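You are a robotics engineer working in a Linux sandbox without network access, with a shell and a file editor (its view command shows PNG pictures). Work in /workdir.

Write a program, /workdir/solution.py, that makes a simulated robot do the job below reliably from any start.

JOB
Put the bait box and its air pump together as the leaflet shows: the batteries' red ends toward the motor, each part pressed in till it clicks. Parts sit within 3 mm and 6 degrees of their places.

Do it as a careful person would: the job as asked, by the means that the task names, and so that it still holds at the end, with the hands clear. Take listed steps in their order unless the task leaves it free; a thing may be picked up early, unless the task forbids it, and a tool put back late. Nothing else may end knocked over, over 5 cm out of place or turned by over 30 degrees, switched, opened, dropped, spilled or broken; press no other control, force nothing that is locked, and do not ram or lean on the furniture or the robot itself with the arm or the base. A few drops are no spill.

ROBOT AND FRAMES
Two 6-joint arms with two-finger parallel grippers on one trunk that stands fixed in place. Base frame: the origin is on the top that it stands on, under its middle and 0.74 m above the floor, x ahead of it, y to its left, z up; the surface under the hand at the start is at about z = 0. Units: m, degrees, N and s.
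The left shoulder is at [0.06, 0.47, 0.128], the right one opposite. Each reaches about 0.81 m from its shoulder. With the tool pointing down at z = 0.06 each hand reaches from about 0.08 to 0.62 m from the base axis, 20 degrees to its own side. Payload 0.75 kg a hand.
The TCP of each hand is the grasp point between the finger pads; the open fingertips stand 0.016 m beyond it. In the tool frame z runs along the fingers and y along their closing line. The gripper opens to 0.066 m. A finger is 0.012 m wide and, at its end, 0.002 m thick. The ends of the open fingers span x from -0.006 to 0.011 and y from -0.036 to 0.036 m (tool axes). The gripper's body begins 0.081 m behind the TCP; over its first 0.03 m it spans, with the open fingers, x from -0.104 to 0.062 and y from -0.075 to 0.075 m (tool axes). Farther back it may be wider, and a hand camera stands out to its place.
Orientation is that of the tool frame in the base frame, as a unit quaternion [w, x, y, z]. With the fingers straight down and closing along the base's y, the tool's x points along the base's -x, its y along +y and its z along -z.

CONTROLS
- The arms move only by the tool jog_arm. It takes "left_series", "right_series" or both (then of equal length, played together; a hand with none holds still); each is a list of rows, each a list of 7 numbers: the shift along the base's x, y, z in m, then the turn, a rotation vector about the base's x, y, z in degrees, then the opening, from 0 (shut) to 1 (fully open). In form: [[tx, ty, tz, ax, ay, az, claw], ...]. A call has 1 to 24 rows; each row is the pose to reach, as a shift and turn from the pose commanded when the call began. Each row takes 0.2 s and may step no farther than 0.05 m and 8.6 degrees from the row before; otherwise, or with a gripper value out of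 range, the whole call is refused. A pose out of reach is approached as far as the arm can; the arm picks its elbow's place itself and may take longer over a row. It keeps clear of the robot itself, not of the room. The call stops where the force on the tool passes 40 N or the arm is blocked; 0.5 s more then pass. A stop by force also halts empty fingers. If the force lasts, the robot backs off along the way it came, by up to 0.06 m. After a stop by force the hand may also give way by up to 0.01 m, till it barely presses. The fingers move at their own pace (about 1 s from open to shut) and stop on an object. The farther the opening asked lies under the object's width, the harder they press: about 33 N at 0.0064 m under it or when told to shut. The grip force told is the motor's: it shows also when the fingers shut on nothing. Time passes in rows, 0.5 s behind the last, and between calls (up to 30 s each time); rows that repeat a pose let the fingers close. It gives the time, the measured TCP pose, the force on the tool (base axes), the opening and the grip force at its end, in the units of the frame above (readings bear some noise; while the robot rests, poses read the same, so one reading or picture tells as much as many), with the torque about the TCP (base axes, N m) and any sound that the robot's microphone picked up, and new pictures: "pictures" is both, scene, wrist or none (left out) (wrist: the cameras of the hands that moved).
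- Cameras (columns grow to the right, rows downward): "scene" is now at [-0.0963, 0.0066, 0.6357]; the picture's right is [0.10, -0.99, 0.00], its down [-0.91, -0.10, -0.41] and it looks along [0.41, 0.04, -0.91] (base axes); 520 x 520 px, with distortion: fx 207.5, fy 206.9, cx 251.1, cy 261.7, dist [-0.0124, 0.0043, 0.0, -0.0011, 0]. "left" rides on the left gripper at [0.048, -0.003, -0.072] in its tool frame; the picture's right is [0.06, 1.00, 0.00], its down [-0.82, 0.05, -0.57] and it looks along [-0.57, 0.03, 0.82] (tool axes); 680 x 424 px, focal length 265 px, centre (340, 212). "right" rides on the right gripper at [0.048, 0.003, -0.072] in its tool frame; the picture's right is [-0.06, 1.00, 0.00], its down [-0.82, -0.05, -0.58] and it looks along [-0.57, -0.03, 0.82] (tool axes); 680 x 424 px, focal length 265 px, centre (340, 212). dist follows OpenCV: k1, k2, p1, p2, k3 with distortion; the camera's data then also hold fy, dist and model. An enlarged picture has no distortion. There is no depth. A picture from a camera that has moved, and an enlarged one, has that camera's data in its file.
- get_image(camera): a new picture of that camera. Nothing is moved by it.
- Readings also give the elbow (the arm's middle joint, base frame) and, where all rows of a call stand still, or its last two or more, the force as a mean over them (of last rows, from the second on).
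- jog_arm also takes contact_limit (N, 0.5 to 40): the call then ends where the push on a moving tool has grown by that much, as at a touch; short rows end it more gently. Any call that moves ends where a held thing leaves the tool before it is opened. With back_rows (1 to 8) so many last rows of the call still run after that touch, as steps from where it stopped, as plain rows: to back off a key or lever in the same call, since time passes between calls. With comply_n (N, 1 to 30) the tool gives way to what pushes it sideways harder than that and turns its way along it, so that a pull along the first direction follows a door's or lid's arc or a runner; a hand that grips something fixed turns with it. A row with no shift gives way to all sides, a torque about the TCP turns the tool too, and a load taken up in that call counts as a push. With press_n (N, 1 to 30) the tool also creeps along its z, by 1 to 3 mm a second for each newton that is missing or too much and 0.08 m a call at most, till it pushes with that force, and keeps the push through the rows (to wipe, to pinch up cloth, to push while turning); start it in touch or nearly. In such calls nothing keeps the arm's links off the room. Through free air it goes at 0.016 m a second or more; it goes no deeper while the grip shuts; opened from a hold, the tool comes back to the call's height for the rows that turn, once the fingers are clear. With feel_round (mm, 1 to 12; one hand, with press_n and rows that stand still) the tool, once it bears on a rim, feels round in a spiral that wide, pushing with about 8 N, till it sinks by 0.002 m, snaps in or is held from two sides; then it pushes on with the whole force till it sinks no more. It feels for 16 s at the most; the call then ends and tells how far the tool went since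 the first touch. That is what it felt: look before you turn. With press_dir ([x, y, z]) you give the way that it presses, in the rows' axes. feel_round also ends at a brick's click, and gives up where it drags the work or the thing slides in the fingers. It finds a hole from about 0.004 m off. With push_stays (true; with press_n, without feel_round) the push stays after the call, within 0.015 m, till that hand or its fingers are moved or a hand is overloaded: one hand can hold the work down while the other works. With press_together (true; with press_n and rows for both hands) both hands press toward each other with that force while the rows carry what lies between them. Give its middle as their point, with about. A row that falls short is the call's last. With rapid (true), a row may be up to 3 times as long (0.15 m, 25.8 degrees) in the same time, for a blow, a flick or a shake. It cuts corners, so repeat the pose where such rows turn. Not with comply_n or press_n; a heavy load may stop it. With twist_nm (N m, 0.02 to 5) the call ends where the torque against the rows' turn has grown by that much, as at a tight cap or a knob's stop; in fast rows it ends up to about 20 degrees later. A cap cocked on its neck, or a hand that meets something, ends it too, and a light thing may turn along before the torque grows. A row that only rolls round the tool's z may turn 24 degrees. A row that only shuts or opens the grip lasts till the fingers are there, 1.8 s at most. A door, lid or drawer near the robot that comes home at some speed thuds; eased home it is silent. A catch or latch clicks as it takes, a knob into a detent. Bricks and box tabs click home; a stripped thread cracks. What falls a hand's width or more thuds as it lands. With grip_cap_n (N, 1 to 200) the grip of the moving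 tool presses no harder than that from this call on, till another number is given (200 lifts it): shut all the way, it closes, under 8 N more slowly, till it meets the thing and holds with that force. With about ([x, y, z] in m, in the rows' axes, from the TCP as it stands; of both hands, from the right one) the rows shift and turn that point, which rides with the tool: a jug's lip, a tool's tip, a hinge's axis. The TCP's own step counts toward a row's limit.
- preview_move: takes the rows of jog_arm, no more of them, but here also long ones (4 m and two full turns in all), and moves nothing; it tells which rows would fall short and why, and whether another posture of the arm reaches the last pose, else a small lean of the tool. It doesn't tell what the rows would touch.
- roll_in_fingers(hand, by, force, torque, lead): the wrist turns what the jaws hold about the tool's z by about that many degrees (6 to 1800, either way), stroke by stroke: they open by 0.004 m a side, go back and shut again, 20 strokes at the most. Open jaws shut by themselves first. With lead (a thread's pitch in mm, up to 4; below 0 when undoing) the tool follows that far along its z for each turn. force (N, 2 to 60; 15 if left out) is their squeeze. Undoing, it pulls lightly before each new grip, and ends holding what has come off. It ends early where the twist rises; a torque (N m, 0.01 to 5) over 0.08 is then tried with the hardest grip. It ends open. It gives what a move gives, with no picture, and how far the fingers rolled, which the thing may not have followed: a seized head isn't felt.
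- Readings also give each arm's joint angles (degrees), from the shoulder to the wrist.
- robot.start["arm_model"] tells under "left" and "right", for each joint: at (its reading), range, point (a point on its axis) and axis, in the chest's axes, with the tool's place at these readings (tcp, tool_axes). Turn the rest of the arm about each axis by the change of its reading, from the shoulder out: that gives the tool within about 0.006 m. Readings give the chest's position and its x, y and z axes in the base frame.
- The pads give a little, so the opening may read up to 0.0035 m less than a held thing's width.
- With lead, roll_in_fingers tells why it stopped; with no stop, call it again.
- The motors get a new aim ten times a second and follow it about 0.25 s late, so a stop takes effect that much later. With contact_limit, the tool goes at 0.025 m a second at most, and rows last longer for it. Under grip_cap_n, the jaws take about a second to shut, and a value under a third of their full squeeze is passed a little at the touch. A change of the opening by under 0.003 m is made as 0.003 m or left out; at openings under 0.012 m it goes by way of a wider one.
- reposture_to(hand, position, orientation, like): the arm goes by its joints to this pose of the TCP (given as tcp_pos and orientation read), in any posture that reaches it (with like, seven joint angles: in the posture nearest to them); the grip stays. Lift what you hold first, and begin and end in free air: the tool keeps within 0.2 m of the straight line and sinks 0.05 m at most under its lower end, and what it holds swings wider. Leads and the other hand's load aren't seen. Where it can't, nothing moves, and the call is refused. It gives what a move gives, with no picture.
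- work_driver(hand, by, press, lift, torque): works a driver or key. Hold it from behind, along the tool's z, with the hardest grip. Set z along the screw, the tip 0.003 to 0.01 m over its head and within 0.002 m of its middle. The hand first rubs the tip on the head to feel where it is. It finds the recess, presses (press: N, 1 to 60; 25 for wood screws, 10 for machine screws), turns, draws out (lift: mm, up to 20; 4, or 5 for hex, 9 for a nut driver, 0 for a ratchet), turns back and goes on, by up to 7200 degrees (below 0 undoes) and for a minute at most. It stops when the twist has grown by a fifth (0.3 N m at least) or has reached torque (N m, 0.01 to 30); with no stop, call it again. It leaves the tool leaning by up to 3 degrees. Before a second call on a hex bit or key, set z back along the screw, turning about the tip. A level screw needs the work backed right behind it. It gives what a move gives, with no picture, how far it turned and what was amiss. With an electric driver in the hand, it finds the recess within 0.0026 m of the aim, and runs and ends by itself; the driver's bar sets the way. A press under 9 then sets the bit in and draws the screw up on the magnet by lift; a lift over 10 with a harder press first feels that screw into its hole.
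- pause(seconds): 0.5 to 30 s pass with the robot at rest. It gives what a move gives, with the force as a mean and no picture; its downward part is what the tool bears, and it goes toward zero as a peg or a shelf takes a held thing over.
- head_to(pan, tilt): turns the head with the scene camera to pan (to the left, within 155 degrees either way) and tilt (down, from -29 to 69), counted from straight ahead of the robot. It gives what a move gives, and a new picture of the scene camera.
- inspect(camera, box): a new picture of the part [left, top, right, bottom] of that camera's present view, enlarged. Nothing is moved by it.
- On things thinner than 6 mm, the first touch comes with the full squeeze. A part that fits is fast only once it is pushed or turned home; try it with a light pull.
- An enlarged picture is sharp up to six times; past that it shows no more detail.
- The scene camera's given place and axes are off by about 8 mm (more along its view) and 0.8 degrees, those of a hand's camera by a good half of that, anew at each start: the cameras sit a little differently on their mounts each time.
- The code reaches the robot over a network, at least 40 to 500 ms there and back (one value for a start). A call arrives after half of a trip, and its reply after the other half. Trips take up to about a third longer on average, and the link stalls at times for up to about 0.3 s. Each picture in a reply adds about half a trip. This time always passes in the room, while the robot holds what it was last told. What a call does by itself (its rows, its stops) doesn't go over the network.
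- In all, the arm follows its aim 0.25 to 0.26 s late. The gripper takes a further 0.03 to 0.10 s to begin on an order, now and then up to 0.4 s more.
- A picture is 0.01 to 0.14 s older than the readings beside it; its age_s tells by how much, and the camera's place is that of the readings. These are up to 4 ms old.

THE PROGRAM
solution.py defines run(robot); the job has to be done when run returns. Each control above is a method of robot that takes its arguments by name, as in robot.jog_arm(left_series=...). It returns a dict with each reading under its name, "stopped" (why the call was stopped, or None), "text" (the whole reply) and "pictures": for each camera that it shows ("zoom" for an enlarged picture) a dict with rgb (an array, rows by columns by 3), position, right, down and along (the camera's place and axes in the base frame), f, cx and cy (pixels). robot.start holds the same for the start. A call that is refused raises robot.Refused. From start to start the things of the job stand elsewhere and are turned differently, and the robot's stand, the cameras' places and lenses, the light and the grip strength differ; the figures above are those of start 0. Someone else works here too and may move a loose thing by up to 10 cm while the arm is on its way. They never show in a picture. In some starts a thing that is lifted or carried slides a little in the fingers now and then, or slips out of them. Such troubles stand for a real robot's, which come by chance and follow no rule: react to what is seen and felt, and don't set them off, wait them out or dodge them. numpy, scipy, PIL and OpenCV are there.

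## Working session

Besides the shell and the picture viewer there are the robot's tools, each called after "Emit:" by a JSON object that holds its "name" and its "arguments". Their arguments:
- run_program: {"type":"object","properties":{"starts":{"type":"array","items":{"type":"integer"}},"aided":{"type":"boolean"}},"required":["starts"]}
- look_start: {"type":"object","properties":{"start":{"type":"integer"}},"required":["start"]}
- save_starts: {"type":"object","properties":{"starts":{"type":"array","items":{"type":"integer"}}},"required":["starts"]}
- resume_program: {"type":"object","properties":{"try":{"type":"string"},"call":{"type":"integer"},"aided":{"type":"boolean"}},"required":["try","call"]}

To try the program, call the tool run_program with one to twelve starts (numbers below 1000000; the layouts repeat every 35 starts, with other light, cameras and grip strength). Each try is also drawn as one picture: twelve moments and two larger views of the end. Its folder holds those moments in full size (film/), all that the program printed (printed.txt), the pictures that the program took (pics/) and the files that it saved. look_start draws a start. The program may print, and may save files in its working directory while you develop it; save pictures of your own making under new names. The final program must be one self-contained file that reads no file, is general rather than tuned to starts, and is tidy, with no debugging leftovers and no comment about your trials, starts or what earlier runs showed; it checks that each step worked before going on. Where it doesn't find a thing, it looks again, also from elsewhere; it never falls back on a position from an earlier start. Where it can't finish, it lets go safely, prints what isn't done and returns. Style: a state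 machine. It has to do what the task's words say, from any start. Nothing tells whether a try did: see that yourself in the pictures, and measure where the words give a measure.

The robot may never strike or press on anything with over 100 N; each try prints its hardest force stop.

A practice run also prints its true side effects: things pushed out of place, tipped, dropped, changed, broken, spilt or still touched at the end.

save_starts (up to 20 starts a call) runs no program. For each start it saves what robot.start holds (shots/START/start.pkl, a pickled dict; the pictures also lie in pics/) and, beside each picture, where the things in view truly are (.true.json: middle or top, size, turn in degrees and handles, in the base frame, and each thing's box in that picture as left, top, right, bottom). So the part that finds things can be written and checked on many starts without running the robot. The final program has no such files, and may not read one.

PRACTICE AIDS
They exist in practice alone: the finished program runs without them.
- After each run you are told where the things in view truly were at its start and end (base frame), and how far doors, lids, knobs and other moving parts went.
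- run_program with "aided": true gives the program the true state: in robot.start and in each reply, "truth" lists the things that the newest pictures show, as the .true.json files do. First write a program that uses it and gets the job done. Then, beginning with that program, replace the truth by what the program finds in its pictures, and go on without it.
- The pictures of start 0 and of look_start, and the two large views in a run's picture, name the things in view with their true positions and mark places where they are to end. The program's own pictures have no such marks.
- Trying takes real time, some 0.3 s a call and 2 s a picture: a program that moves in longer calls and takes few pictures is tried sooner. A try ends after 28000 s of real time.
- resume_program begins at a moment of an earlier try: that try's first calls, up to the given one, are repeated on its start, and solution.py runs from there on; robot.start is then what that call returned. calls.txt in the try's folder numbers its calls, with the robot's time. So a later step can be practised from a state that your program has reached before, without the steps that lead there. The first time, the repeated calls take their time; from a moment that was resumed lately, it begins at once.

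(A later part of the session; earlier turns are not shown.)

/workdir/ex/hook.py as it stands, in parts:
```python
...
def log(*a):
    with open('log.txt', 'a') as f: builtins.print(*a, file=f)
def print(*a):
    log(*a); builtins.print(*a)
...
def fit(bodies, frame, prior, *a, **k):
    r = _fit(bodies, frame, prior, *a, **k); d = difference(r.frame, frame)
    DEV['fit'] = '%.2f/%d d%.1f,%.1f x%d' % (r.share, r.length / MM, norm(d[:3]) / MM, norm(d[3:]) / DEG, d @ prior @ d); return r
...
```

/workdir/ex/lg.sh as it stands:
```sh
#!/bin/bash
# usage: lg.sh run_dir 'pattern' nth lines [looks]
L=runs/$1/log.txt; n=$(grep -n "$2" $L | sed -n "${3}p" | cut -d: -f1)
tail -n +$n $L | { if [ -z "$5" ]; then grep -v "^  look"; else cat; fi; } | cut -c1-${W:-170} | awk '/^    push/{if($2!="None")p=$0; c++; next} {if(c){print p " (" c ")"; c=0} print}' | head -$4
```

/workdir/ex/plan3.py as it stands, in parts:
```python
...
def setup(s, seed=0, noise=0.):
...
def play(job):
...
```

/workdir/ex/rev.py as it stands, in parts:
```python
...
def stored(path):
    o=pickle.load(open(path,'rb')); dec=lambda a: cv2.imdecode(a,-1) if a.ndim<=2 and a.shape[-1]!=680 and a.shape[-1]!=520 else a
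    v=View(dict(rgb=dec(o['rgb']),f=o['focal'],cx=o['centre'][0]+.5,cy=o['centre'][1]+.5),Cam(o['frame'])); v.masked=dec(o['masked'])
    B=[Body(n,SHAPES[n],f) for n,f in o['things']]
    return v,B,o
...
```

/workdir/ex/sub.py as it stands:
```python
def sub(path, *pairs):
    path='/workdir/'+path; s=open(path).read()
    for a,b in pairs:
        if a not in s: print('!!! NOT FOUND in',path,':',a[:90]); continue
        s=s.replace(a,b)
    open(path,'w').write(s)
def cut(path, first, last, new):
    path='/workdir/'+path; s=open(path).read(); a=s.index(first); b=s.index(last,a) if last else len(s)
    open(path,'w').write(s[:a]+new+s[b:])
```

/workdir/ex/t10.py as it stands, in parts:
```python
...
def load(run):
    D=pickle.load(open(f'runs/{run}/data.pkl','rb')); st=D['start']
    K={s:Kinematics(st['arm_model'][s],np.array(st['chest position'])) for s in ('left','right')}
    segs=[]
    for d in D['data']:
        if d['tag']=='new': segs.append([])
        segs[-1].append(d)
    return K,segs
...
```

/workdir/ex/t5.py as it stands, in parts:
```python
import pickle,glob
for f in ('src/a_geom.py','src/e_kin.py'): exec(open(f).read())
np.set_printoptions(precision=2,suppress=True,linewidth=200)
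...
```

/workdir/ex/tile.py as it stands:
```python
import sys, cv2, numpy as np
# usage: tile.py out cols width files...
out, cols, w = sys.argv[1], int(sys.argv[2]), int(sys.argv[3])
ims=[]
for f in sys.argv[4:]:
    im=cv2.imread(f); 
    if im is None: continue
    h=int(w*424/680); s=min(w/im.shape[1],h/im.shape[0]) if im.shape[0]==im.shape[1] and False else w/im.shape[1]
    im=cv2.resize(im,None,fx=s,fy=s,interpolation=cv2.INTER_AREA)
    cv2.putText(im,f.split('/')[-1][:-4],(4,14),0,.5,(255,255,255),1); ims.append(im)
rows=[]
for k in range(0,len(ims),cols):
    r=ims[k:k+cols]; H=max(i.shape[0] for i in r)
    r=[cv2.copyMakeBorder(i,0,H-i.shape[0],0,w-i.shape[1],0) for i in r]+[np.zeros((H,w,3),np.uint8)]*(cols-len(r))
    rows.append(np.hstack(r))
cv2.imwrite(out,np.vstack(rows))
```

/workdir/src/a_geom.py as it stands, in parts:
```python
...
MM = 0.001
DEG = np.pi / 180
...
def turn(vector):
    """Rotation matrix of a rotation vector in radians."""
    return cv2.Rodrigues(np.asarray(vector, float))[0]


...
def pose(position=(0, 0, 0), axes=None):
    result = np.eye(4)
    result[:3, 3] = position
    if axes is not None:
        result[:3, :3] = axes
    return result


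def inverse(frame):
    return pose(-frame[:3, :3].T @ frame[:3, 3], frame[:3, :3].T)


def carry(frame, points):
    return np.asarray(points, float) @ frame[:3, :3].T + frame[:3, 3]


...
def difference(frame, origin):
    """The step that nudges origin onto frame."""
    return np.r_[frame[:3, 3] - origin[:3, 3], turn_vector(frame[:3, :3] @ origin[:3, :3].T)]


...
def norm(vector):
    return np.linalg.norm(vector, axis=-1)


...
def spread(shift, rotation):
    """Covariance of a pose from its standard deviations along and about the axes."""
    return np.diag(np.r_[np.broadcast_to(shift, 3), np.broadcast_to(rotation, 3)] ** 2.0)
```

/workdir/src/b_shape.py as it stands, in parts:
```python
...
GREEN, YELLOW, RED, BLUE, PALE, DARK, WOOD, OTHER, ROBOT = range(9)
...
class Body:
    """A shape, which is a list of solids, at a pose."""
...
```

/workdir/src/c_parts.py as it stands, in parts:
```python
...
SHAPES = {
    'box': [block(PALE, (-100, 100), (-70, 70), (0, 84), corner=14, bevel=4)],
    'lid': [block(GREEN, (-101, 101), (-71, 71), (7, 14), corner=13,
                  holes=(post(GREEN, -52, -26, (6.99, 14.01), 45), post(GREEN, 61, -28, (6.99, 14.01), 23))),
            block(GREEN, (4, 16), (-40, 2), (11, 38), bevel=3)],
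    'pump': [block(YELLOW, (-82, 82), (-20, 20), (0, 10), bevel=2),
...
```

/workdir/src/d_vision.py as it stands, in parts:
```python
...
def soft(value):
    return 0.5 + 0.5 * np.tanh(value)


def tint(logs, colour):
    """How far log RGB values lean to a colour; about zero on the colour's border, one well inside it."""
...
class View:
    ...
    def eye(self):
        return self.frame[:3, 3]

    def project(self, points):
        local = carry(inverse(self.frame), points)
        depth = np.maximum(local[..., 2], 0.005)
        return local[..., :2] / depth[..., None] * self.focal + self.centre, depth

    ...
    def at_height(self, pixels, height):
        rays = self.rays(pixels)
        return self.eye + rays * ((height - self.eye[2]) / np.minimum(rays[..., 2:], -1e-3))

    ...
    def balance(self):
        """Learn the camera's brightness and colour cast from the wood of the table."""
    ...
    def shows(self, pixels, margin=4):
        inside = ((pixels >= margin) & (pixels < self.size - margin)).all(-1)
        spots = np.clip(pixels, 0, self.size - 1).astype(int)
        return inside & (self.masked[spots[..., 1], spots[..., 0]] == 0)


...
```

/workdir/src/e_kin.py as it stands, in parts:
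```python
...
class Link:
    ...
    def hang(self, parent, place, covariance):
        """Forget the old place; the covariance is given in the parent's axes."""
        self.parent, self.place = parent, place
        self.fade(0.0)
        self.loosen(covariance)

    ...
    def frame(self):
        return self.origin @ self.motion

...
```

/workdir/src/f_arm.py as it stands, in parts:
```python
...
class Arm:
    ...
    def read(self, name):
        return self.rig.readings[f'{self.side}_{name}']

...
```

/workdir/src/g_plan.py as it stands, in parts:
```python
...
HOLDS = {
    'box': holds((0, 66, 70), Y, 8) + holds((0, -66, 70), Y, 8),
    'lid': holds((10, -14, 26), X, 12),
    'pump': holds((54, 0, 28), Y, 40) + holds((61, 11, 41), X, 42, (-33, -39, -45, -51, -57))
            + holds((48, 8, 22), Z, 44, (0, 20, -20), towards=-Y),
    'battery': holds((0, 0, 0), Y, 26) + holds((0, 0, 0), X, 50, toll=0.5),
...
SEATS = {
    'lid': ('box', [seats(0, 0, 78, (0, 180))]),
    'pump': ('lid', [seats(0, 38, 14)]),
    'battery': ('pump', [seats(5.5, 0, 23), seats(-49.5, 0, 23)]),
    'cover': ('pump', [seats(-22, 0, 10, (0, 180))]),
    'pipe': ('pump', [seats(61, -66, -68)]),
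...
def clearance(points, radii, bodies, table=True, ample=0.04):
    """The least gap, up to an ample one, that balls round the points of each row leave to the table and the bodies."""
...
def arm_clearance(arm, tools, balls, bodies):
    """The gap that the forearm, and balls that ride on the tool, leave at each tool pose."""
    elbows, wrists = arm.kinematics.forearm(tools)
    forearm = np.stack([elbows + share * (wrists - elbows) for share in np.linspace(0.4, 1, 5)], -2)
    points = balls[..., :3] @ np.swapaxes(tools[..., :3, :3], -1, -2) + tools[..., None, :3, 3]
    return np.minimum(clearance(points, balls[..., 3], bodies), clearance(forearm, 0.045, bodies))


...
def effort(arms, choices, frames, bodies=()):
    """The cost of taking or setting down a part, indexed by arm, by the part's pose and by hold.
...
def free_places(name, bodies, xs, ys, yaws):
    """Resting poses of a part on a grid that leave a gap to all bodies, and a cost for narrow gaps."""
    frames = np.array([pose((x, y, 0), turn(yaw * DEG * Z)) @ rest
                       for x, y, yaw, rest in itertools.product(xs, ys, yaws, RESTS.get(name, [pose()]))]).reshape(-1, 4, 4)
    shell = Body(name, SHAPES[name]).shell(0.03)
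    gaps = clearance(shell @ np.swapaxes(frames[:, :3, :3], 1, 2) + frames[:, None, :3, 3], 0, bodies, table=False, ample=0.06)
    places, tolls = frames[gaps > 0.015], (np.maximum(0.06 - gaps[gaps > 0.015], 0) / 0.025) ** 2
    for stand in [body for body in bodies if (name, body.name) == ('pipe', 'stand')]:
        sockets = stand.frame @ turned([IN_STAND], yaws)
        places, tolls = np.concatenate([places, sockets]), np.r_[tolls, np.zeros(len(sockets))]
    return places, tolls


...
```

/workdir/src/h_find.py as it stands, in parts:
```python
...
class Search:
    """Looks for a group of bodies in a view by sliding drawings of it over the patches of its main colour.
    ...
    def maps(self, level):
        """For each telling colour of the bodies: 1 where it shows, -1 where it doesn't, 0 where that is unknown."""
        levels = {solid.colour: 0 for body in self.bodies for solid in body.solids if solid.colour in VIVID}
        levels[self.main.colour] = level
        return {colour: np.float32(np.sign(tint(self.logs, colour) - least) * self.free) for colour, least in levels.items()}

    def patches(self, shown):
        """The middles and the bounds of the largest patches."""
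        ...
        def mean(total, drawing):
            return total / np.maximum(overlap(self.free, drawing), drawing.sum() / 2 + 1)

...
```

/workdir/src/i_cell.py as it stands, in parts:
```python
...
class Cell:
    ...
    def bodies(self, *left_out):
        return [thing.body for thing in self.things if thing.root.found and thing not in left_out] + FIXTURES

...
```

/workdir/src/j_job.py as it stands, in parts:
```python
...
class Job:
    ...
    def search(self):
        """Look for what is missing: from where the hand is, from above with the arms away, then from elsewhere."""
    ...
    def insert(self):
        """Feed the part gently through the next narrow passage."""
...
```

View /workdir/runs/018_start17/film.png

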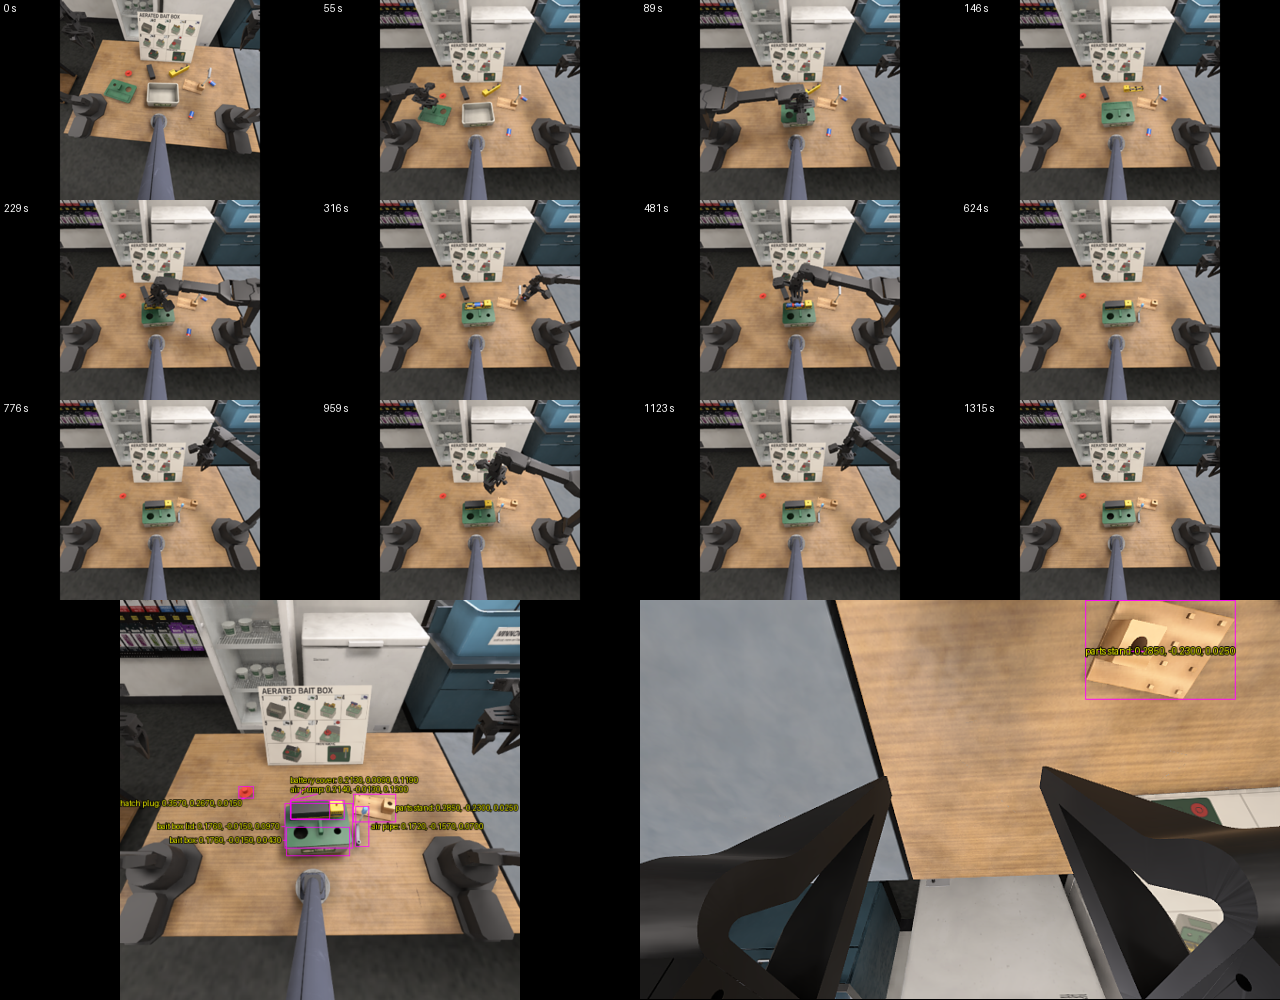

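```bash
cd /workdir && W=200 ex/lg.sh 018_start17 '== TAKE pipe' 1 24 1 | cut -c1-230; grep TRUTH runs/018_start17/log.txt | tail -1 | tr ';' '\n' | grep pipe; grep TRUTH runs/018_start7/log.txt | tr ';' '\n' | grep pipe | uniq;  grep TRUTH runs/018_start5/log.txt | tr ';' '\n' | grep pipe | uniq; python3 ex/tile.py v/a.png 3 560 runs/018_start7/o109.jpg runs/018_start7/o110.jpg runs/018_start7/o113.jpg runs/018_start7/o116.jpg runs/018_start7/o119.jpg runs/018_start7/o120.jpg
```

```text
== TAKE pipe right call 543 t 592 
  hold 1 from [ 273 -281    8]/[  -2    3 -105] to [154 -79  23]/[  1   0 -87] seat
  look 126 right: pipe 0.96/184 d0.8,0.2 x0
  look 127 right: pipe 1.00/180 d0.6,0.1 x0
  settle 1 [ 1.4  0.5 15.8 -0.2 -0.3 -0.1] -> [-0.9 -0.8 -0.7  0.2  0.3  0.4]
  settle 2 [ 0.  -1.1 19.3  0.2  0.3  0.4] -> [-0.7  0.3 -1.  -0.1  0.2  0.1]
  look 128 right: AGAIN; pipe 1.00/120 d2.6,0.2 x0
== CARRY pipe right call 557 t 611 
  call 559 t614 {} stopped: stopped in row 5 (right hand): the held thing left the tool; the commanded pose is now the measured one {'stopped in row 5 (right hand)': 'the held thing left the tool; the
  TROUBLE the right arm stopped in row 5 (right hand): the held thing left the tool; the commanded pose is now the measured one
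== RECOVER pipe right call 559 t 614 
== SEARCH pipe right call 561 t 617 
  locate pipe False 3.8s
  look 129 right: 
  look 130 scene: box 0.89/284 d0.8,0.0 x0; lid 0.98/712 d0.9,0.0 x0; pump 0.88/264 d1.8,0.0 x0; cove 0.91/348 d2.0,0.6 x1; plug 0.98/224 d0.6,0.0 x0
  look 131 scene: lid 1.00/84 d0.6,0.0 x0; plug 0.98/224 d0.5,0.0 x0
  look 132 scene: box 0.70/84 d0.3,0.0 x0; lid 0.99/292 d0.7,0.1 x0; pump 0.90/148 d0.3,0.0 x0
  locate pipe False 2.1s
  look 133 scene: 
  locate pipe False 0.2s
  look 134 scene: 
  locate pipe False 1.9s
  look 135 scene: 
  look 136 left: box 0.97/140 d0.9,0.1 x0; lid 1.00/100 d1.0,0.0 x1; plug 1.00/176 d0.8,0.0 x1
 air pipe [ 172 -157   70] y-96 t180
 air pipe [ 407 -238   77] y-62 t3
 air pipe [305 -66  93] y-85 t7
 air pipe [305 -63  93] y-90 t7
 air pipe [305 -60  93] y-94 t7
 air pipe [ 319 -454  228] y94 t10
 air pipe [ 316 -455  226] y92 t8
 air pipe [ 315 -456  226] y92 t7
 air pipe [ 314 -457  226] y92 t7
 air pipe [ 313 -457  225] y92 t7
 air pipe [ 312 -457  225] y91 t7
 air pipe [ 311 -458  224] y91 t7
 air pipe [ 310 -458  223] y91 t6
 air pipe [ 451 -278    8] y9 t90
 air pipe [ 406 -307   77] y-107 t3
 air pipe [246 -44  93] y177 t7
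 air pipe [247 -38  94] y177 t0
 air pipe [246 -37  94] y177 t0
 air pipe [245 -36  94] y178 t0
```

View /workdir/v/a.png

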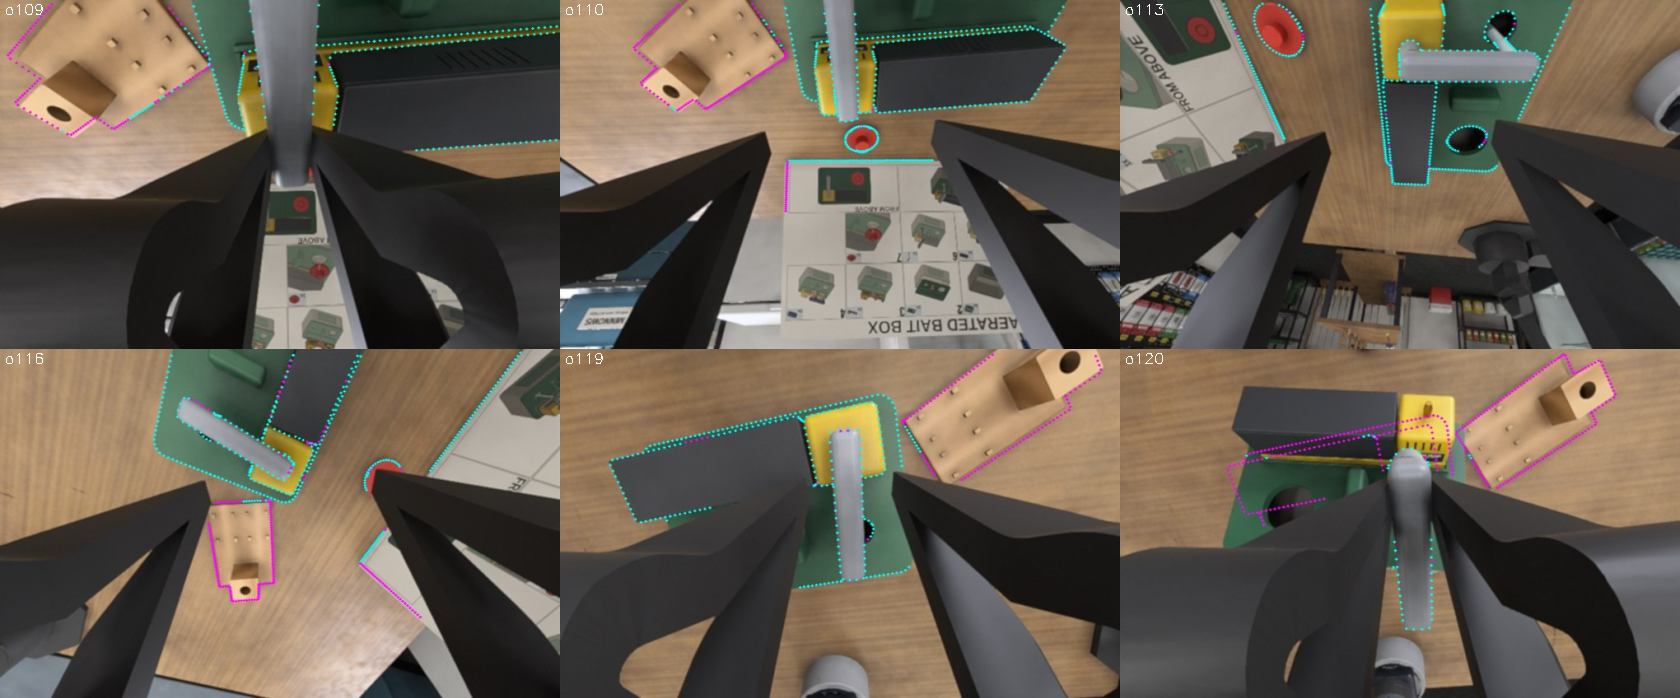

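```bash
cd /workdir && L=runs/018_start7/log.txt; n=$(grep -n "== PUSH pipe" $L | head -1 | cut -d: -f1); tail -n +$n $L | grep "push\|==" | head -58 | cut -c1-110; echo; L=runs/018_start5/log.txt; n=$(grep -n "== PUSH pipe" $L | head -1 | cut -d: -f1); tail -n +$n $L | grep "push\|==\|call" | head -40 | cut -c1-110
```

```text
== PUSH pipe right call 433 t 612 
    push 0.0 [ 0.4 -0.7  1.3 -0.2  0.1 -0.1] [5.5, 10.4, 2.0] 0.0129
    push 0 [ 0.6 -0.6  0.4 -0.  -0.4  0.1] [5.7, 11.3, 5.8] 0.0129
    push 1.5 [ 0.7 -0.6  0.3  0.1 -0.5  0.1] [1.9, 4.1, 7.9] 0.0129
    push 4.1 [ 0.7 -0.7  0.2  0.1 -0.5  0.1] [2.6, 3.7, 7.5] 0.0129
    push 6.6 [ 0.7 -0.8  0.2  0.1 -0.5  0. ] [-1.1, -0.9, 5.9] 0.0129
    push 9.3 [ 0.6 -0.8  0.2  0.1 -0.5 -0.1] [0.5, -0.6, 8.7] 0.0129
    push 12.0 [ 0.6 -0.9  0.2  0.1 -0.4  0.1] [1.4, 2.8, 11.8] 0.0129
    push 14.6 [ 0.6 -0.9  0.1  0.1 -0.4 -0.1] [-0.1, 0.5, 11.7] 0.0129
    push 17.2 [ 0.6 -0.9  0.1  0.1 -0.4  0. ] [4.7, 7.1, 17.0] 0.0129
    push 19.9 [ 0.6 -1.   0.   0.2 -0.5  0.1] [5.7, 7.6, 19.4] 0.0129
    push 22.5 [ 0.6 -1.   0.   0.2 -0.5  0.2] [-0.5, -0.4, 15.3] 0.0129
    push 25.1 [ 0.5 -1.1 -0.1  0.2 -0.4  0.2] [1.7, 3.4, 19.0] 0.0129
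    push 26 [ 0.5 -0.9 -0.2  0.2 -0.3  0.2] [2.2, 3.7, 20.5] 0.0129
    push None [ 0.4 -0.7  0.3  0.3 -0.3  0.2] [3.6, 7.1, 3.6] 0.0129
== CHECK pipe right call 451 t 634 
== PRESS pipe right call 453 t 634 
    push 0.0 [-0.6  0.2  4.1  0.   0.1  0.2] [-3.1, -4.8, -1.0] 0.0
    push 0 [ 0.9 -0.4  3.   0.1  0.   0.1] [2.6, 2.5, 6.3] 0.0
    push 1.1 [ 2.4 -0.9  2.1  0.3 -0.2 -0.1] [3.2, 1.9, 8.7] 0.0
    push 2.4 [ 2.7 -1.4  2.   0.1 -0.5 -0.3] [3.0, 2.0, 9.2] 0.0
    push 4.8 [ 2.1 -2.2  2.3 -0.1 -0.4 -0.3] [2.9, 1.8, 11.8] 0.0
    push 7.6 [ 1.9 -2.3  2.  -0.2 -0.5 -0.1] [3.3, 2.6, 14.1] 0.0
    push 9.7 [ 1.7 -2.1  1.8  0.1 -0.2 -0.1] [1.2, 1.0, 13.3] 0.0
    push 12.0 [ 1.7 -2.2  1.8  0.1 -0.2 -0.1] [-1.4, -2.8, 15.3] 0.0
    push 14.4 [ 1.7 -2.2  1.8  0.1 -0.2 -0.1] [-4.5, -6.3, 11.4] 0.0
    push 16.9 [ 1.5 -2.4  1.3 -0.1 -0.2 -0.3] [-1.4, -3.6, 14.4] 0.0
    push 18.8 [ 2.1 -3.6  1.2 -0.4 -0.4 -0.2] [-3.7, -5.1, 16.0] 0.0
    push 21.1 [ 2.1 -3.6  1.1 -0.4 -0.4 -0.2] [-2.8, -4.3, 17.1] 0.0
    push 23.5 [ 2.2 -3.6  1.1 -0.5 -0.5 -0.1] [-2.3, -2.4, 20.5] 0.0
    push 26.0 [ 2.2 -3.6  1.1 -0.5 -0.5  0.1] [-1.2, -3.4, 22.3] 0.0
    push 28.5 [ 2.2 -3.6  1.1 -0.5 -0.5  0.1] [1.1, -0.3, 26.1] 0.0
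    push 31.0 [ 2.2 -3.7  1.  -0.5 -0.5  0.1] [2.4, 2.2, 29.3] 0.0
    push 33.4 [ 2.2 -3.7  1.  -0.5 -0.5  0.1] [-1.3, -1.8, 24.2] 0.0
    push 34 [ 2.1 -3.8  1.  -0.6 -0.4  0.1] [-1.0, -1.5, 27.1] 0.0
    push None [ 2.4 -2.5  2.  -0.2 -0.6  0.1] [-1.8, -3.2, 2.8] 0.0
== CHECK pipe right call 481 t 672 
== PRESS pipe right call 483 t 672 
    push 0.0 [ 0.1 -0.8  3.7 -0.1  0.1 -0.2] [-6.0, -7.2, -2.6] 0.0
    push 0 [ 0.5 -0.2  2.4  0.1  0.  -0.3] [2.1, 2.8, 3.8] 0.0
    push 0.9 [ 1.9 -0.2  1.6  0.2 -0.3 -0.3] [-1.3, -4.2, 5.0] 0.0
    push 2.5 [ 1.9 -0.5  1.6  0.1 -0.2 -0.3] [0.6, -0.2, 7.2] 0.0
    push 5.0 [ 2.4 -0.1  1.3  0.3 -0.3 -0.4] [1.6, 0.5, 8.6] 0.0
    push 7.2 [ 1.7 -1.3  1.4 -0.  -0.2 -0.3] [4.2, 3.7, 11.8] 0.0
    push 9.9 [ 1.6 -1.5  0.7 -0.  -0.2 -0.2] [3.1, 3.3, 15.5] 0.0
    push 11.6 [ 1.6 -1.5  0.7 -0.  -0.2 -0.2] [-0.4, 0.1, 14.2] 0.0
    push 14.2 [ 2.1 -2.3  0.4 -0.2 -0.2 -0.4] [3.7, 3.1, 17.7] 0.0
    push 16.5 [ 2.  -2.4  0.3 -0.2 -0.2 -0.4] [2.7, 2.1, 19.7] 0.0
    push 18.9 [ 2.1 -2.5  0.3 -0.1 -0.4 -0.3] [4.6, 2.7, 24.1] 0.0
    push 21.6 [ 2.1 -2.5  0.3 -0.1 -0.4 -0.3] [-4.9, -6.4, 16.7] 0.0
    push 24.2 [ 2.1 -2.5  0.2 -0.1 -0.4 -0.3] [1.0, 1.8, 24.3] 0.0
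    push 26.6 [ 2.2 -2.6  0.2 -0.1 -0.4 -0.3] [0.4, 1.0, 24.9] 0.0
    push 29.2 [ 2.3 -2.6  0.3 -0.2 -0.5 -0.1] [2.6, 2.9, 29.1] 0.0
    push 31.9 [ 2.3 -2.5  0.2 -0.2 -0.6 -0.1] [5.1, 5.6, 33.0] 0.0
    push 34 [ 2.3 -2.7  0.2 -0.2 -0.6 -0.1] [-0.2, -0.5, 29.6] 0.0
    push None [ 2.7 -2.1  1.1  0.1 -0.6 -0.3] [-1.2, -0.4, 3.8] 0.0
== CHECK pipe right call 510 t 710 
== CHOOSE pipe right call 512 t 710 

== PUSH pipe right call 498 t 564 
    push 0.0 [-0.2  0.2  0.5 -0.2  0.1 -0.1] [5.6, 11.8, 5.2] 0.0127
    push 0.8 [-0.3  0.   0.6  0.  -0.   0. ] [4.8, 10.0, 3.1] 0.0127
    push 4.0 [-0.4 -0.1  0.6  0.4 -0.2  0. ] [3.1, 9.5, 6.5] 0.0127
    push 7.2 [-0.4 -0.1  0.5  0.4 -0.2  0.2] [1.3, 1.4, 7.4] 0.0127
    push 10.2 [-0.5 -0.2  0.5  0.3 -0.1  0. ] [-1.9, -5.2, 6.1] 0.0127
    push 13.4 [-0.5 -0.2  0.4  0.3 -0.1  0. ] [-1.7, -3.6, 9.3] 0.0127
    push 16.4 [-0.5 -0.2  0.4  0.3 -0.1  0. ] [0.0, 1.4, 15.7] 0.0127
    push 19.5 [-0.4 -0.1  0.2  0.3 -0.1  0. ] [-1.2, 1.3, 15.6] 0.0127
    push 22.4 [-0.4 -0.3 -0.1  0.2 -0.3  0.2] [-0.7, -1.3, 16.7] 0.0127
    push 25.1 [-0.4 -0.2 -0.1  0.3 -0.3  0. ] [0.2, 2.0, 19.9] 0.0127
    push None [-0.3 -0.2  0.2  0.3 -0.1 -0.1] [0.4, -0.2, 0.0] 0.0127
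== CHECK pipe right call 513 t 578 
== PRESS pipe right call 515 t 578 
    push 0.0 [ 0.8  0.2  3.4  0.3 -0.2  0.1] [6.0, 10.5, 5.9] 0.0
    push 0 [ 0.1 -0.2  2.8  0.3 -0.3  0. ] [3.2, 6.0, 8.3] 0.0
    push 2.1 [ 0.1 -0.3  2.5  0.3 -0.3  0. ] [0.6, 0.6, 6.2] 0.0
    push 4.6 [ 0.1 -0.3  2.5  0.3 -0.3  0. ] [0.1, 0.8, 8.4] 0.0
    push 7.6 [ 0.2 -1.   2.4  0.2 -0.1  0. ] [-3.8, -7.1, 7.5] 0.0
    push 10.4 [ 0.5 -0.6  2.3  0.4 -0.2  0.1] [1.8, 2.0, 14.3] 0.0
    push 13.3 [ 0.2 -1.3  1.9  0.1 -0.2  0. ] [-2.4, -3.5, 12.9] 0.0
    push 15.7 [ 0.4 -1.   1.9  0.2 -0.1  0. ] [1.9, 1.8, 18.2] 0.0
    push 18.7 [ 1.  -1.1  1.9  0.2 -0.3 -0. ] [2.9, 3.4, 21.5] 0.0
    push 21.7 [ 1.  -1.1  1.9  0.2 -0.3 -0. ] [2.8, 3.6, 23.5] 0.0
    push 24.7 [ 0.9 -1.3  1.8  0.2 -0.3 -0. ] [1.6, 2.9, 26.6] 0.0
  call 534 t596 {} stopped: None {'heard': 'snap'} F [-1.2, -2.0, 26.7] w 0.0
    push 27.5 [ 0.2 -2.7  1.2 -0.4 -0.2  0.2] [-1.2, -2.0, 26.7] 0.0
    push None [ 0.3 -2.7  1.3 -0.3 -0.1  0.2] [0.5, -3.0, 2.6] 0.0
== CHECK pipe right call 537 t 600 
== CHOOSE pipe right call 539 t 600 
== TAKE plug left call 539 t 600 
== CARRY plug left call 552 t 620 
== INSERT plug left call 557 t 628 
    push 0.0 [-0.7  0.9  9.  -0.   0.3 -0.1] [1.3, -3.1, 1.3] 0.0206
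    push 1.6 [-0.4  1.2  8.9  0.1  0.4 -0.1] [0.7, -0.1, 2.9] 0.0206
    push 3.4 [-0.8  2.3  5.5  0.3  0.4  0.1] [2.8, -3.8, 3.8] 0.0206
    push 2.1 [-0.7  2.1  5.3  0.2  0.4  0. ] [1.7, -2.5, 2.9] 0.0206
    push 3.8 [-1.1  1.2  3.4  0.2  0.3 -0.1] [2.8, -4.5, 5.8] 0.0206
    push 3.9 [-0.8  0.7  2.8 -0.1 -0.  -0. ] [3.8, -8.7, 7.7] 0.0206
    push 5.3 [-0.7  0.8  2.8 -0.1 -0.  -0. ] [-4.2, 7.4, 0.1] 0.0206
```

```bash
cd /workdir && cat > ex/snap.py <<'EOF'
import re,sys,glob
for f in sorted(sum([glob.glob(a+'/log.txt') for a in sys.argv[1:]],[])):
    out=[]; cur=None; L=open(f).read().split('\n')
    for i,l in enumerate(L):
        if l.startswith('=='): cur=l.split()
        if "'snap'" in l and i+1<len(L) and 'push' in L[i+1]:
            out.append('%s%s:%s/%.0f'%(cur[2][:3],'*' if cur[1]=='PRESS' else '',L[i+1].split()[1],float(re.search(r'F \[.*, (-?[\d.]+)\]',l).group(1))))
    print(f.split('/')[1],' '.join(out))
EOF
python3 ex/snap.py 'runs/017*' 'runs/018*'; cat > ex/t43.py <<'EOF'
exec(open('/workdir/ex/plan3.py').read().split("if sys.argv[0]")[0])
def from_look(s,path):
    job=setup(s); o=pickle.load(open(path,'rb')); used=[]
    for n,f in o['things']:
        t=next(t for t in job.cell.things if t.name==n and t not in used); used.append(t)
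        if n!='stand': print(n,(difference(f,t.frame)/U).round(0)) if n in('box','leaflet','lid') else 0; t.hang(None,f,spread(0,0))
    return job
if sys.argv[0].endswith('t43.py'):
    job=from_look(int(sys.argv[1]),sys.argv[2]); print(play(job)); cell=job.cell; arms=job.rig.arms
    print('box take',effort(arms,HOLDS['box'],[cell.box.frame],cell.bodies(cell.box)).min((1,2)), effort(arms,HOLDS['box'],[cell.box.frame]).min((1,2)))
    for seat in SEATS['lid'][1][0]: print('lid put',effort(arms,HOLDS['lid'],[cell.box.frame@seat],cell.bodies(cell.lid)).min((1,2)),effort(arms,HOLDS['lid'],[cell.box.frame@seat]).min((1,2)))
EOF
python3 ex/t43.py 16 $(ls runs/018_start16/o*.pkl | tail -1)
```

```text
017_start1 lid:16.8/16 pum*:22.8/17
017_start10 lid:None/2 pum*:23.5/20 bat:7.8/8 bat:10.9/8 cov:18.8/22 pip:25.9/25 plu:15.6/14
017_start11 lid:17.0/19 pum:12.4/16 bat:15.2/8 bat:15.9/8 cov:19.0/21 pip:26/17 plu:14.0/20
017_start12 lid:24.5/23 pum*:15.9/22 bat:14.4/13 bat:9.6/6 cov:17.7/17
017_start13 lid:24.2/24 pum:14.6/14 bat:12.1/11 bat:15.0/12 cov:14.3/14 pip:23.7/22 plu:23.9/22
017_start14 lid:23.2/20 pum:14.3/17 bat:10.6/12 bat:10.3/12 cov:11.3/13 pip:23.3/16 plu:20.2/18
017_start3 lid:19.7/22 pum*:27.3/26
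017_start5 lid:22.9/16 pum*:13.7/20 bat:15.7/16 bat:11.0/13 cov:7.5/11
017_start6 lid:21.0/22 pum*:21.7/18 bat:8.1/13 bat:10.7/8 cov*:19.5/22 pip:23.9/21 plu:22.4/20
017_start7 lid:21.0/19 pum:15.8/18
017_start8 lid:24.0/14 pum*:22.3/22 bat:7.2/7 bat:10.7/12 cov:23.9/20 pip:24.5/13 plu:21.9/19
017_start9 lid:26/26 pum*:16.2/16 bat:16.8/13 bat:13.8/10 cov:18.5/18 pip:26/21 plu:19.5/25
018_start1 lid:21.4/19 pum*:18.7/24 bat:12.7/9 bat:19.1/13 cov:17.6/22 pip:18.4/20 plu*:28.2/18
018_start12 lid*:22.5/18 pum*:23.4/23 bat:8.1/10 bat:10.1/9 cov:22.9/16 pip*:22.5/23 plu:25.4/22
018_start15 lid:25.2/21 pum*:23.6/17 bat:13.9/11 bat:4.2/10 cov:8.7/9 pip:23.1/24 plu:22.4/22
018_start16 
018_start17 lid:21.5/23 pum*:30.7/26 bat:15.2/6 bat:17.2/14 cov*:27.5/17
018_start3 lid:16.4/20 pum*:19.7/23 bat:13.0/12 bat:13.4/5 cov:16.0/17 pip:23.9/18 plu:14.0/16
018_start5 lid*:21.4/16 pum*:19.8/24 bat:14.2/11 bat:2.8/2 cov:11.1/10 pip*:27.5/27 plu*:23.7/20
018_start7 lid:25.2/20 pum:24.5/17 bat:12.2/10 bat:12.3/12 cov:18.9/17
box [  2. -10.   0.   0.  -0.  -1.]
lid [ 4. -9.  0.  0.  0. -1.]
leaflet [-193.   15.    0.    0.    0.  -14.]
([], False)
box take [ inf 1.49] [1.29 0.  ]
lid put [inf inf] [3.51 0.47]
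lid put [inf inf] [3.41 0.23]
```

```bash
cd /workdir && head -12 runs/018_start16/log.txt | cut -c1-160; grep -h "locate leaflet" runs/01[78]*/log.txt | awk '{printf "%s %s %s %s %s %s %s %s| ", $3,$4,$5,$6,$7,$8,$9,$10}' | cut -c1-1500; python3 ex/tile.py v/a.png 2 640 runs/018_start16/o001.jpg runs/018_start16/o002.jpg
```

```text
== SURVEY   call 0 t 0 
  locate leaflet [367  35   0]/[   0    0 -104] 0.6s
  look 1 scene: 
  look 2 scene: 
  look 3 scene: 
  look 4 scene: 
  locate box False 0.0s
  locate lid [276 206   0]/[0 0 3] 0.3s
  look 5 scene: lid 0.95/784 d8.6,0.6 x0
  locate pump [  79 -140   20]/[90 -7 -7] 2.9s
  look 6 scene: pump 0.95/710 d0.5,0.2 x0
  locate pump [  79 -140   20]/[90 -7 -7] 6.1s
[455 25 0]/[ 0 0 -88] 0.8s | [537 2 0]/[ 0 0 -86] 2.2s | [548 76 0]/[ 0 0 -86] 4.0s | [549 32 0]/[ 0 0 -90] 3.4s | [546 37 0]/[ 0 0 -90] 2.0s | [562 15 0]/[ 0 0 -91] 4.0s | [454 -4 0]/[ 0 0 -91] 0.7s | [566 -51 0]/[ 0 0 -94] 0.6s | [522 46 0]/[ 0 0 -90] 2.4s | [565 43 0]/[ 0 0 -92] 3.1s | [573 -72 0]/[ 0 0 -91] 2.9s | [541 41 0]/[ 0 0 -89] 1.1s | [457 25 0]/[ 0 0 -87] 1.2s | [548 33 0]/[ 0 0 -91] 0.5s | [556 18 0]/[ 0 0 -89] 0.7s | [367 35 0]/[ 0 0 -104] 0.6s | [516 -10 0]/[ 0 0 -89] 0.9s | [455 -4 0]/[ 0 0 -91] 0.7s | [568 -51 0]/[ 0 0 -93] 1.8s | [565 44 0]/[ 0 0 -92] 0.7s | 
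```

View /workdir/v/a.png

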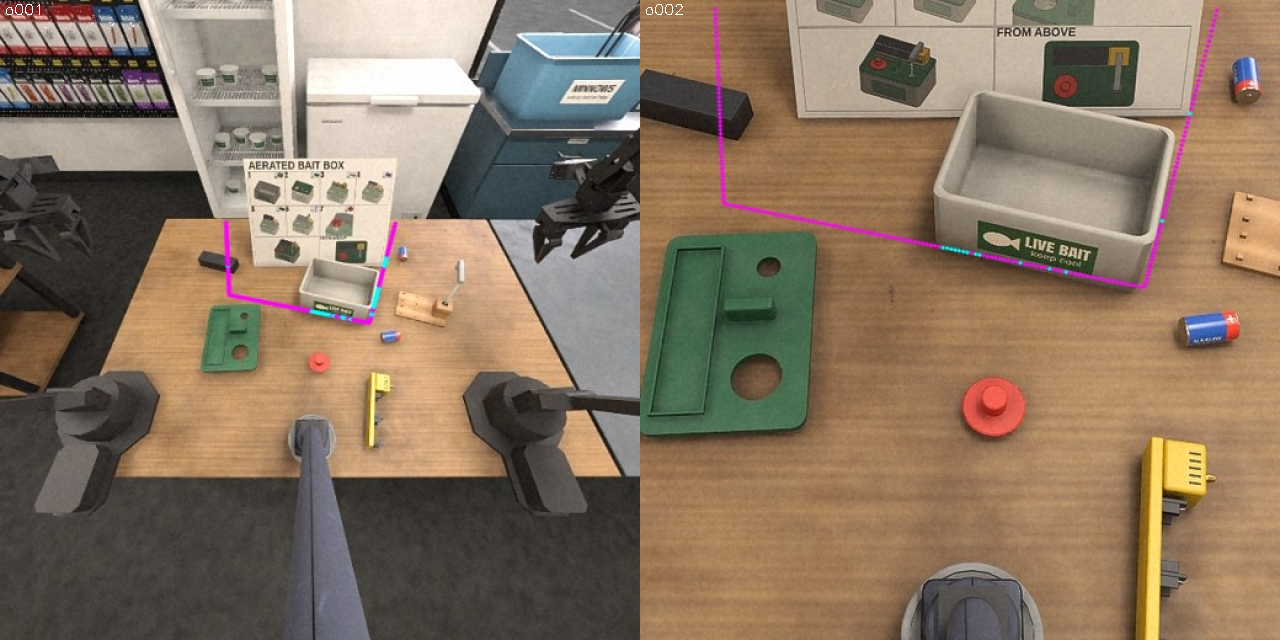

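```bash
cd /workdir && cat >> src/h_find.py <<'EOF'


def likeliest(score, frames, shift, rotation):
    """The frame that scores best, found by scattering ever finer trials round the best ones so far."""
    random = np.random.default_rng(0)
    for width in (1, 0.7, 0.5, 0.35, 0.25, 0.1):
        frames = np.repeat(frames[np.argsort(-score(frames))[:40]], 50, axis=0)
        frames[1:, :3, 3] += width * shift * random.normal(size=(1999, 3))
        turns = Rotation.from_rotvec(width * rotation * random.normal(size=(1999, 3)))
        frames[1:, :3, :3] = turns.as_matrix() @ frames[1:, :3, :3]
    return frames[score(frames).argmax()]


def probe(view, image, points, beyond=0.0):
    """The values of an image of the view's size where these points lie."""
    pixels = view.project(points)[0]
    columns, rows = np.moveaxis(np.clip(np.rint(pixels), 0, view.size - 1).astype(int), -1, 0)
    return np.where(view.shows(pixels), image[rows, columns], beyond)


def find_leaflet(view):
    """The leaflet is where a line along its lower rim is pale, and a line just outside it is wood."""
    board = SHAPES['leaflet'][0]
    rim = [(x, -1) for x in np.linspace(-1, 1, 21)] + [(x, z) for x in (-1, 1) for z in np.linspace(-0.9, -0.4, 6)]
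    inner, outer = (carry(board.frame, [(x, -1, z) for x, z in rim] * (board.half + margin * (1 - Y)))
                    for margin in (-5 * MM, 7 * MM))
    pale, wood = (cv2.GaussianBlur(soft(2 * tint(view.logs, colour)), (0, 0), 1) for colour in (PALE, WOOD))

    def score(frames):
        return (probe(view, pale - wood, carry(frames, inner)) + probe(view, wood, carry(frames, outer))).mean(-1)

    grid = itertools.product(np.arange(0.35, 0.7, 0.008), np.arange(-0.2, 0.2, 0.015), range(-114, -65, 3))
    frames = np.array([pose((x, y, 0), turn(yaw * DEG * Z)) for x, y, yaw in grid])
    return likeliest(score, frames, 8 * MM * (1 - Z), 2 * DEG * Z)


def stone_rays(view, others):
    """For each blue patch that nothing known explains: the points along its ray where the pipe's stone might be."""
    search = Search(view, [Body('stone', SHAPES['pipe'][-1:])], [pose()], others)
    heights = np.arange(0.005, 0.16, 0.002)[:, None]
    return [view.at_height(middle, heights) for middle, _ in search.patches(search.maps(0)[BLUE])]


def find_fallen_pipe(views, ray, others):
    """The pipe in any attitude: its stone is where the ray looks blue in the second view, the rest on pale pixels."""
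    blue = cv2.GaussianBlur(soft(2 * tint(views[1].logs, BLUE)), (0, 0), 4)
    stone = ray[probe(views[1], blue, ray).argmax()]
    spine = np.array([(0, 0, z) for z in range(25, 120, 15)] + [(0, y, 121) for y in range(0, 70, 8)] + [(0, 66, 105)]) * MM
    nearness = []
    for view in views:
        search = Search(view, [Body('pipe', SHAPES['pipe'])], [pose(stone - 0.133 * Z)], others)
        shown = cv2.resize(search.maps(0.6)[PALE], None, fx=search.stride, fy=search.stride, interpolation=cv2.INTER_NEAREST)
        shown = cv2.warpAffine(shown, np.eye(2, 3), tuple(map(int, view.size)))
        gaps = cv2.distanceTransform(np.uint8((tint(view.logs, PALE) < 0.3) | (shown == 0)), cv2.DIST_L2, 3)
        gaps *= view.project(stone)[1] / view.focal
        nearness.append(np.where(shown == 0, 0.5, np.exp(-gaps / 0.012)))

    def score(frames):
        points = carry(frames, spine)
        seen = sum(probe(view, image, points, 0.5) for view, image in zip(views, nearness))
        return (seen + 100 * np.minimum(points[..., 2], 0)).mean(-1) - (norm(frames[:, :3, 3] - stone) / 0.03) ** 2

    frames = np.array([pose(stone, axes) for axes in Rotation.random(20000, 0).as_matrix()])
    frame = likeliest(score, frames, 3 * MM, 6 * DEG) @ pose(-12 * MM * Z)
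    pivot = frame @ pose((0, 0.02, 0.1))
    result = fit([Body('pipe', SHAPES['pipe'], frame)], pivot, np.linalg.inv(spread(4 * MM, 5 * DEG)), views, others)
    return result.frame @ inverse(pivot) @ frame if result.share > 0.65 and result.length > 0.3 else None
EOF
python3 - <<'EOF'
import sys; sys.path.insert(0,'/workdir/ex')
from sub import *
sub('src/a_geom.py',("""    return np.asarray(points, float) @ frame[:3, :3].T + frame[:3, 3]
""",'''    """The points as a frame carries them, or as each of many frames does."""
    moved = np.asarray(points, float) @ np.swapaxes(frame[..., :3, :3], -1, -2)
    return moved + (frame[:3, 3] if frame.ndim == 2 else frame[..., None, :3, 3])
'''))
sub('src/g_plan.py',("""    points = balls[..., :3] @ np.swapaxes(tools[..., :3, :3], -1, -2) + tools[..., None, :3, 3]
    return np.minimum(clearance(points, balls[..., 3], bodies)""","""    return np.minimum(clearance(carry(tools, balls[..., :3]), balls[..., 3], bodies)"""),
("clearance(shell @ np.swapaxes(frames[:, :3, :3], 1, 2) + frames[:, None, :3, 3], 0,","clearance(carry(frames, shell), 0,"))
EOF
cat > ex/t44.py <<'EOF'
exec(open('/workdir/ex/rev.py').read())
ims=[]
for d in sorted(glob.glob('runs/017*'))+sorted(glob.glob('runs/018*')):
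    v,B,o=stored(d+'/o001.pkl'); v.balance(); t0=time.time(); f=find_leaflet(v); old=[b for b in B if b.name=='leaflet'][0]
    print(d[5:],(difference(f,old.frame)/U).round(0)[[0,1,5]],'%.1fs'%(time.time()-t0),end='; ')
    im=v.rgb.copy(); s=SHAPES['leaflet'][0]; P=v.project(carry(f@s.frame,np.array([(-1,-1,-1),(1,-1,-1),(1,-1,1),(-1,-1,1)])*s.half))[0]
    cv2.polylines(im,[np.int32(np.rint(P))],True,(255,0,255),1); ims.append(im[100:300,150:370])
cv2.imwrite('v/a.png',np.vstack([np.hstack(ims[k:k+5]) for k in range(0,20,5)])[...,::-1])
EOF
python3 ex/t44.py
```

```text
017_start1 [-3.  1. -0.] 0.8s; 017_start10 [ 6. -2.  0.] 0.7s; 017_start11 [-0.  1.  0.] 0.7s; 017_start12 [ 5. -0.  0.] 0.7s; 017_start13 [ 4. -0. -0.] 0.7s; 017_start14 [-3. -1.  1.] 0.7s; 017_start3 [ 2. -0. -1.] 0.6s; 017_start5 [-4. -0.  0.] 0.6s; 017_start6 [ 9.  0. -0.] 0.6s; 017_start7 [-2.  0. -0.] 0.7s; 017_start8 [-3.  2.  1.] 0.7s; 017_start9 [ 8. -1. -1.] 0.7s; 018_start1 [-4.  1. -0.] 0.6s; 018_start12 [ 6. -1.  1.] 0.6s; 018_start15 [ 4.  2. -1.] 0.6s; 018_start16 [171. -66.  14.] 0.6s; 018_start17 [-5. -0. -1.] 0.6s; 018_start3 [ 1. -2.  0.] 0.7s; 018_start5 [-6. -0.  0.] 0.7s; 018_start7 [-1. -1.  0.] 0.6s; 
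```

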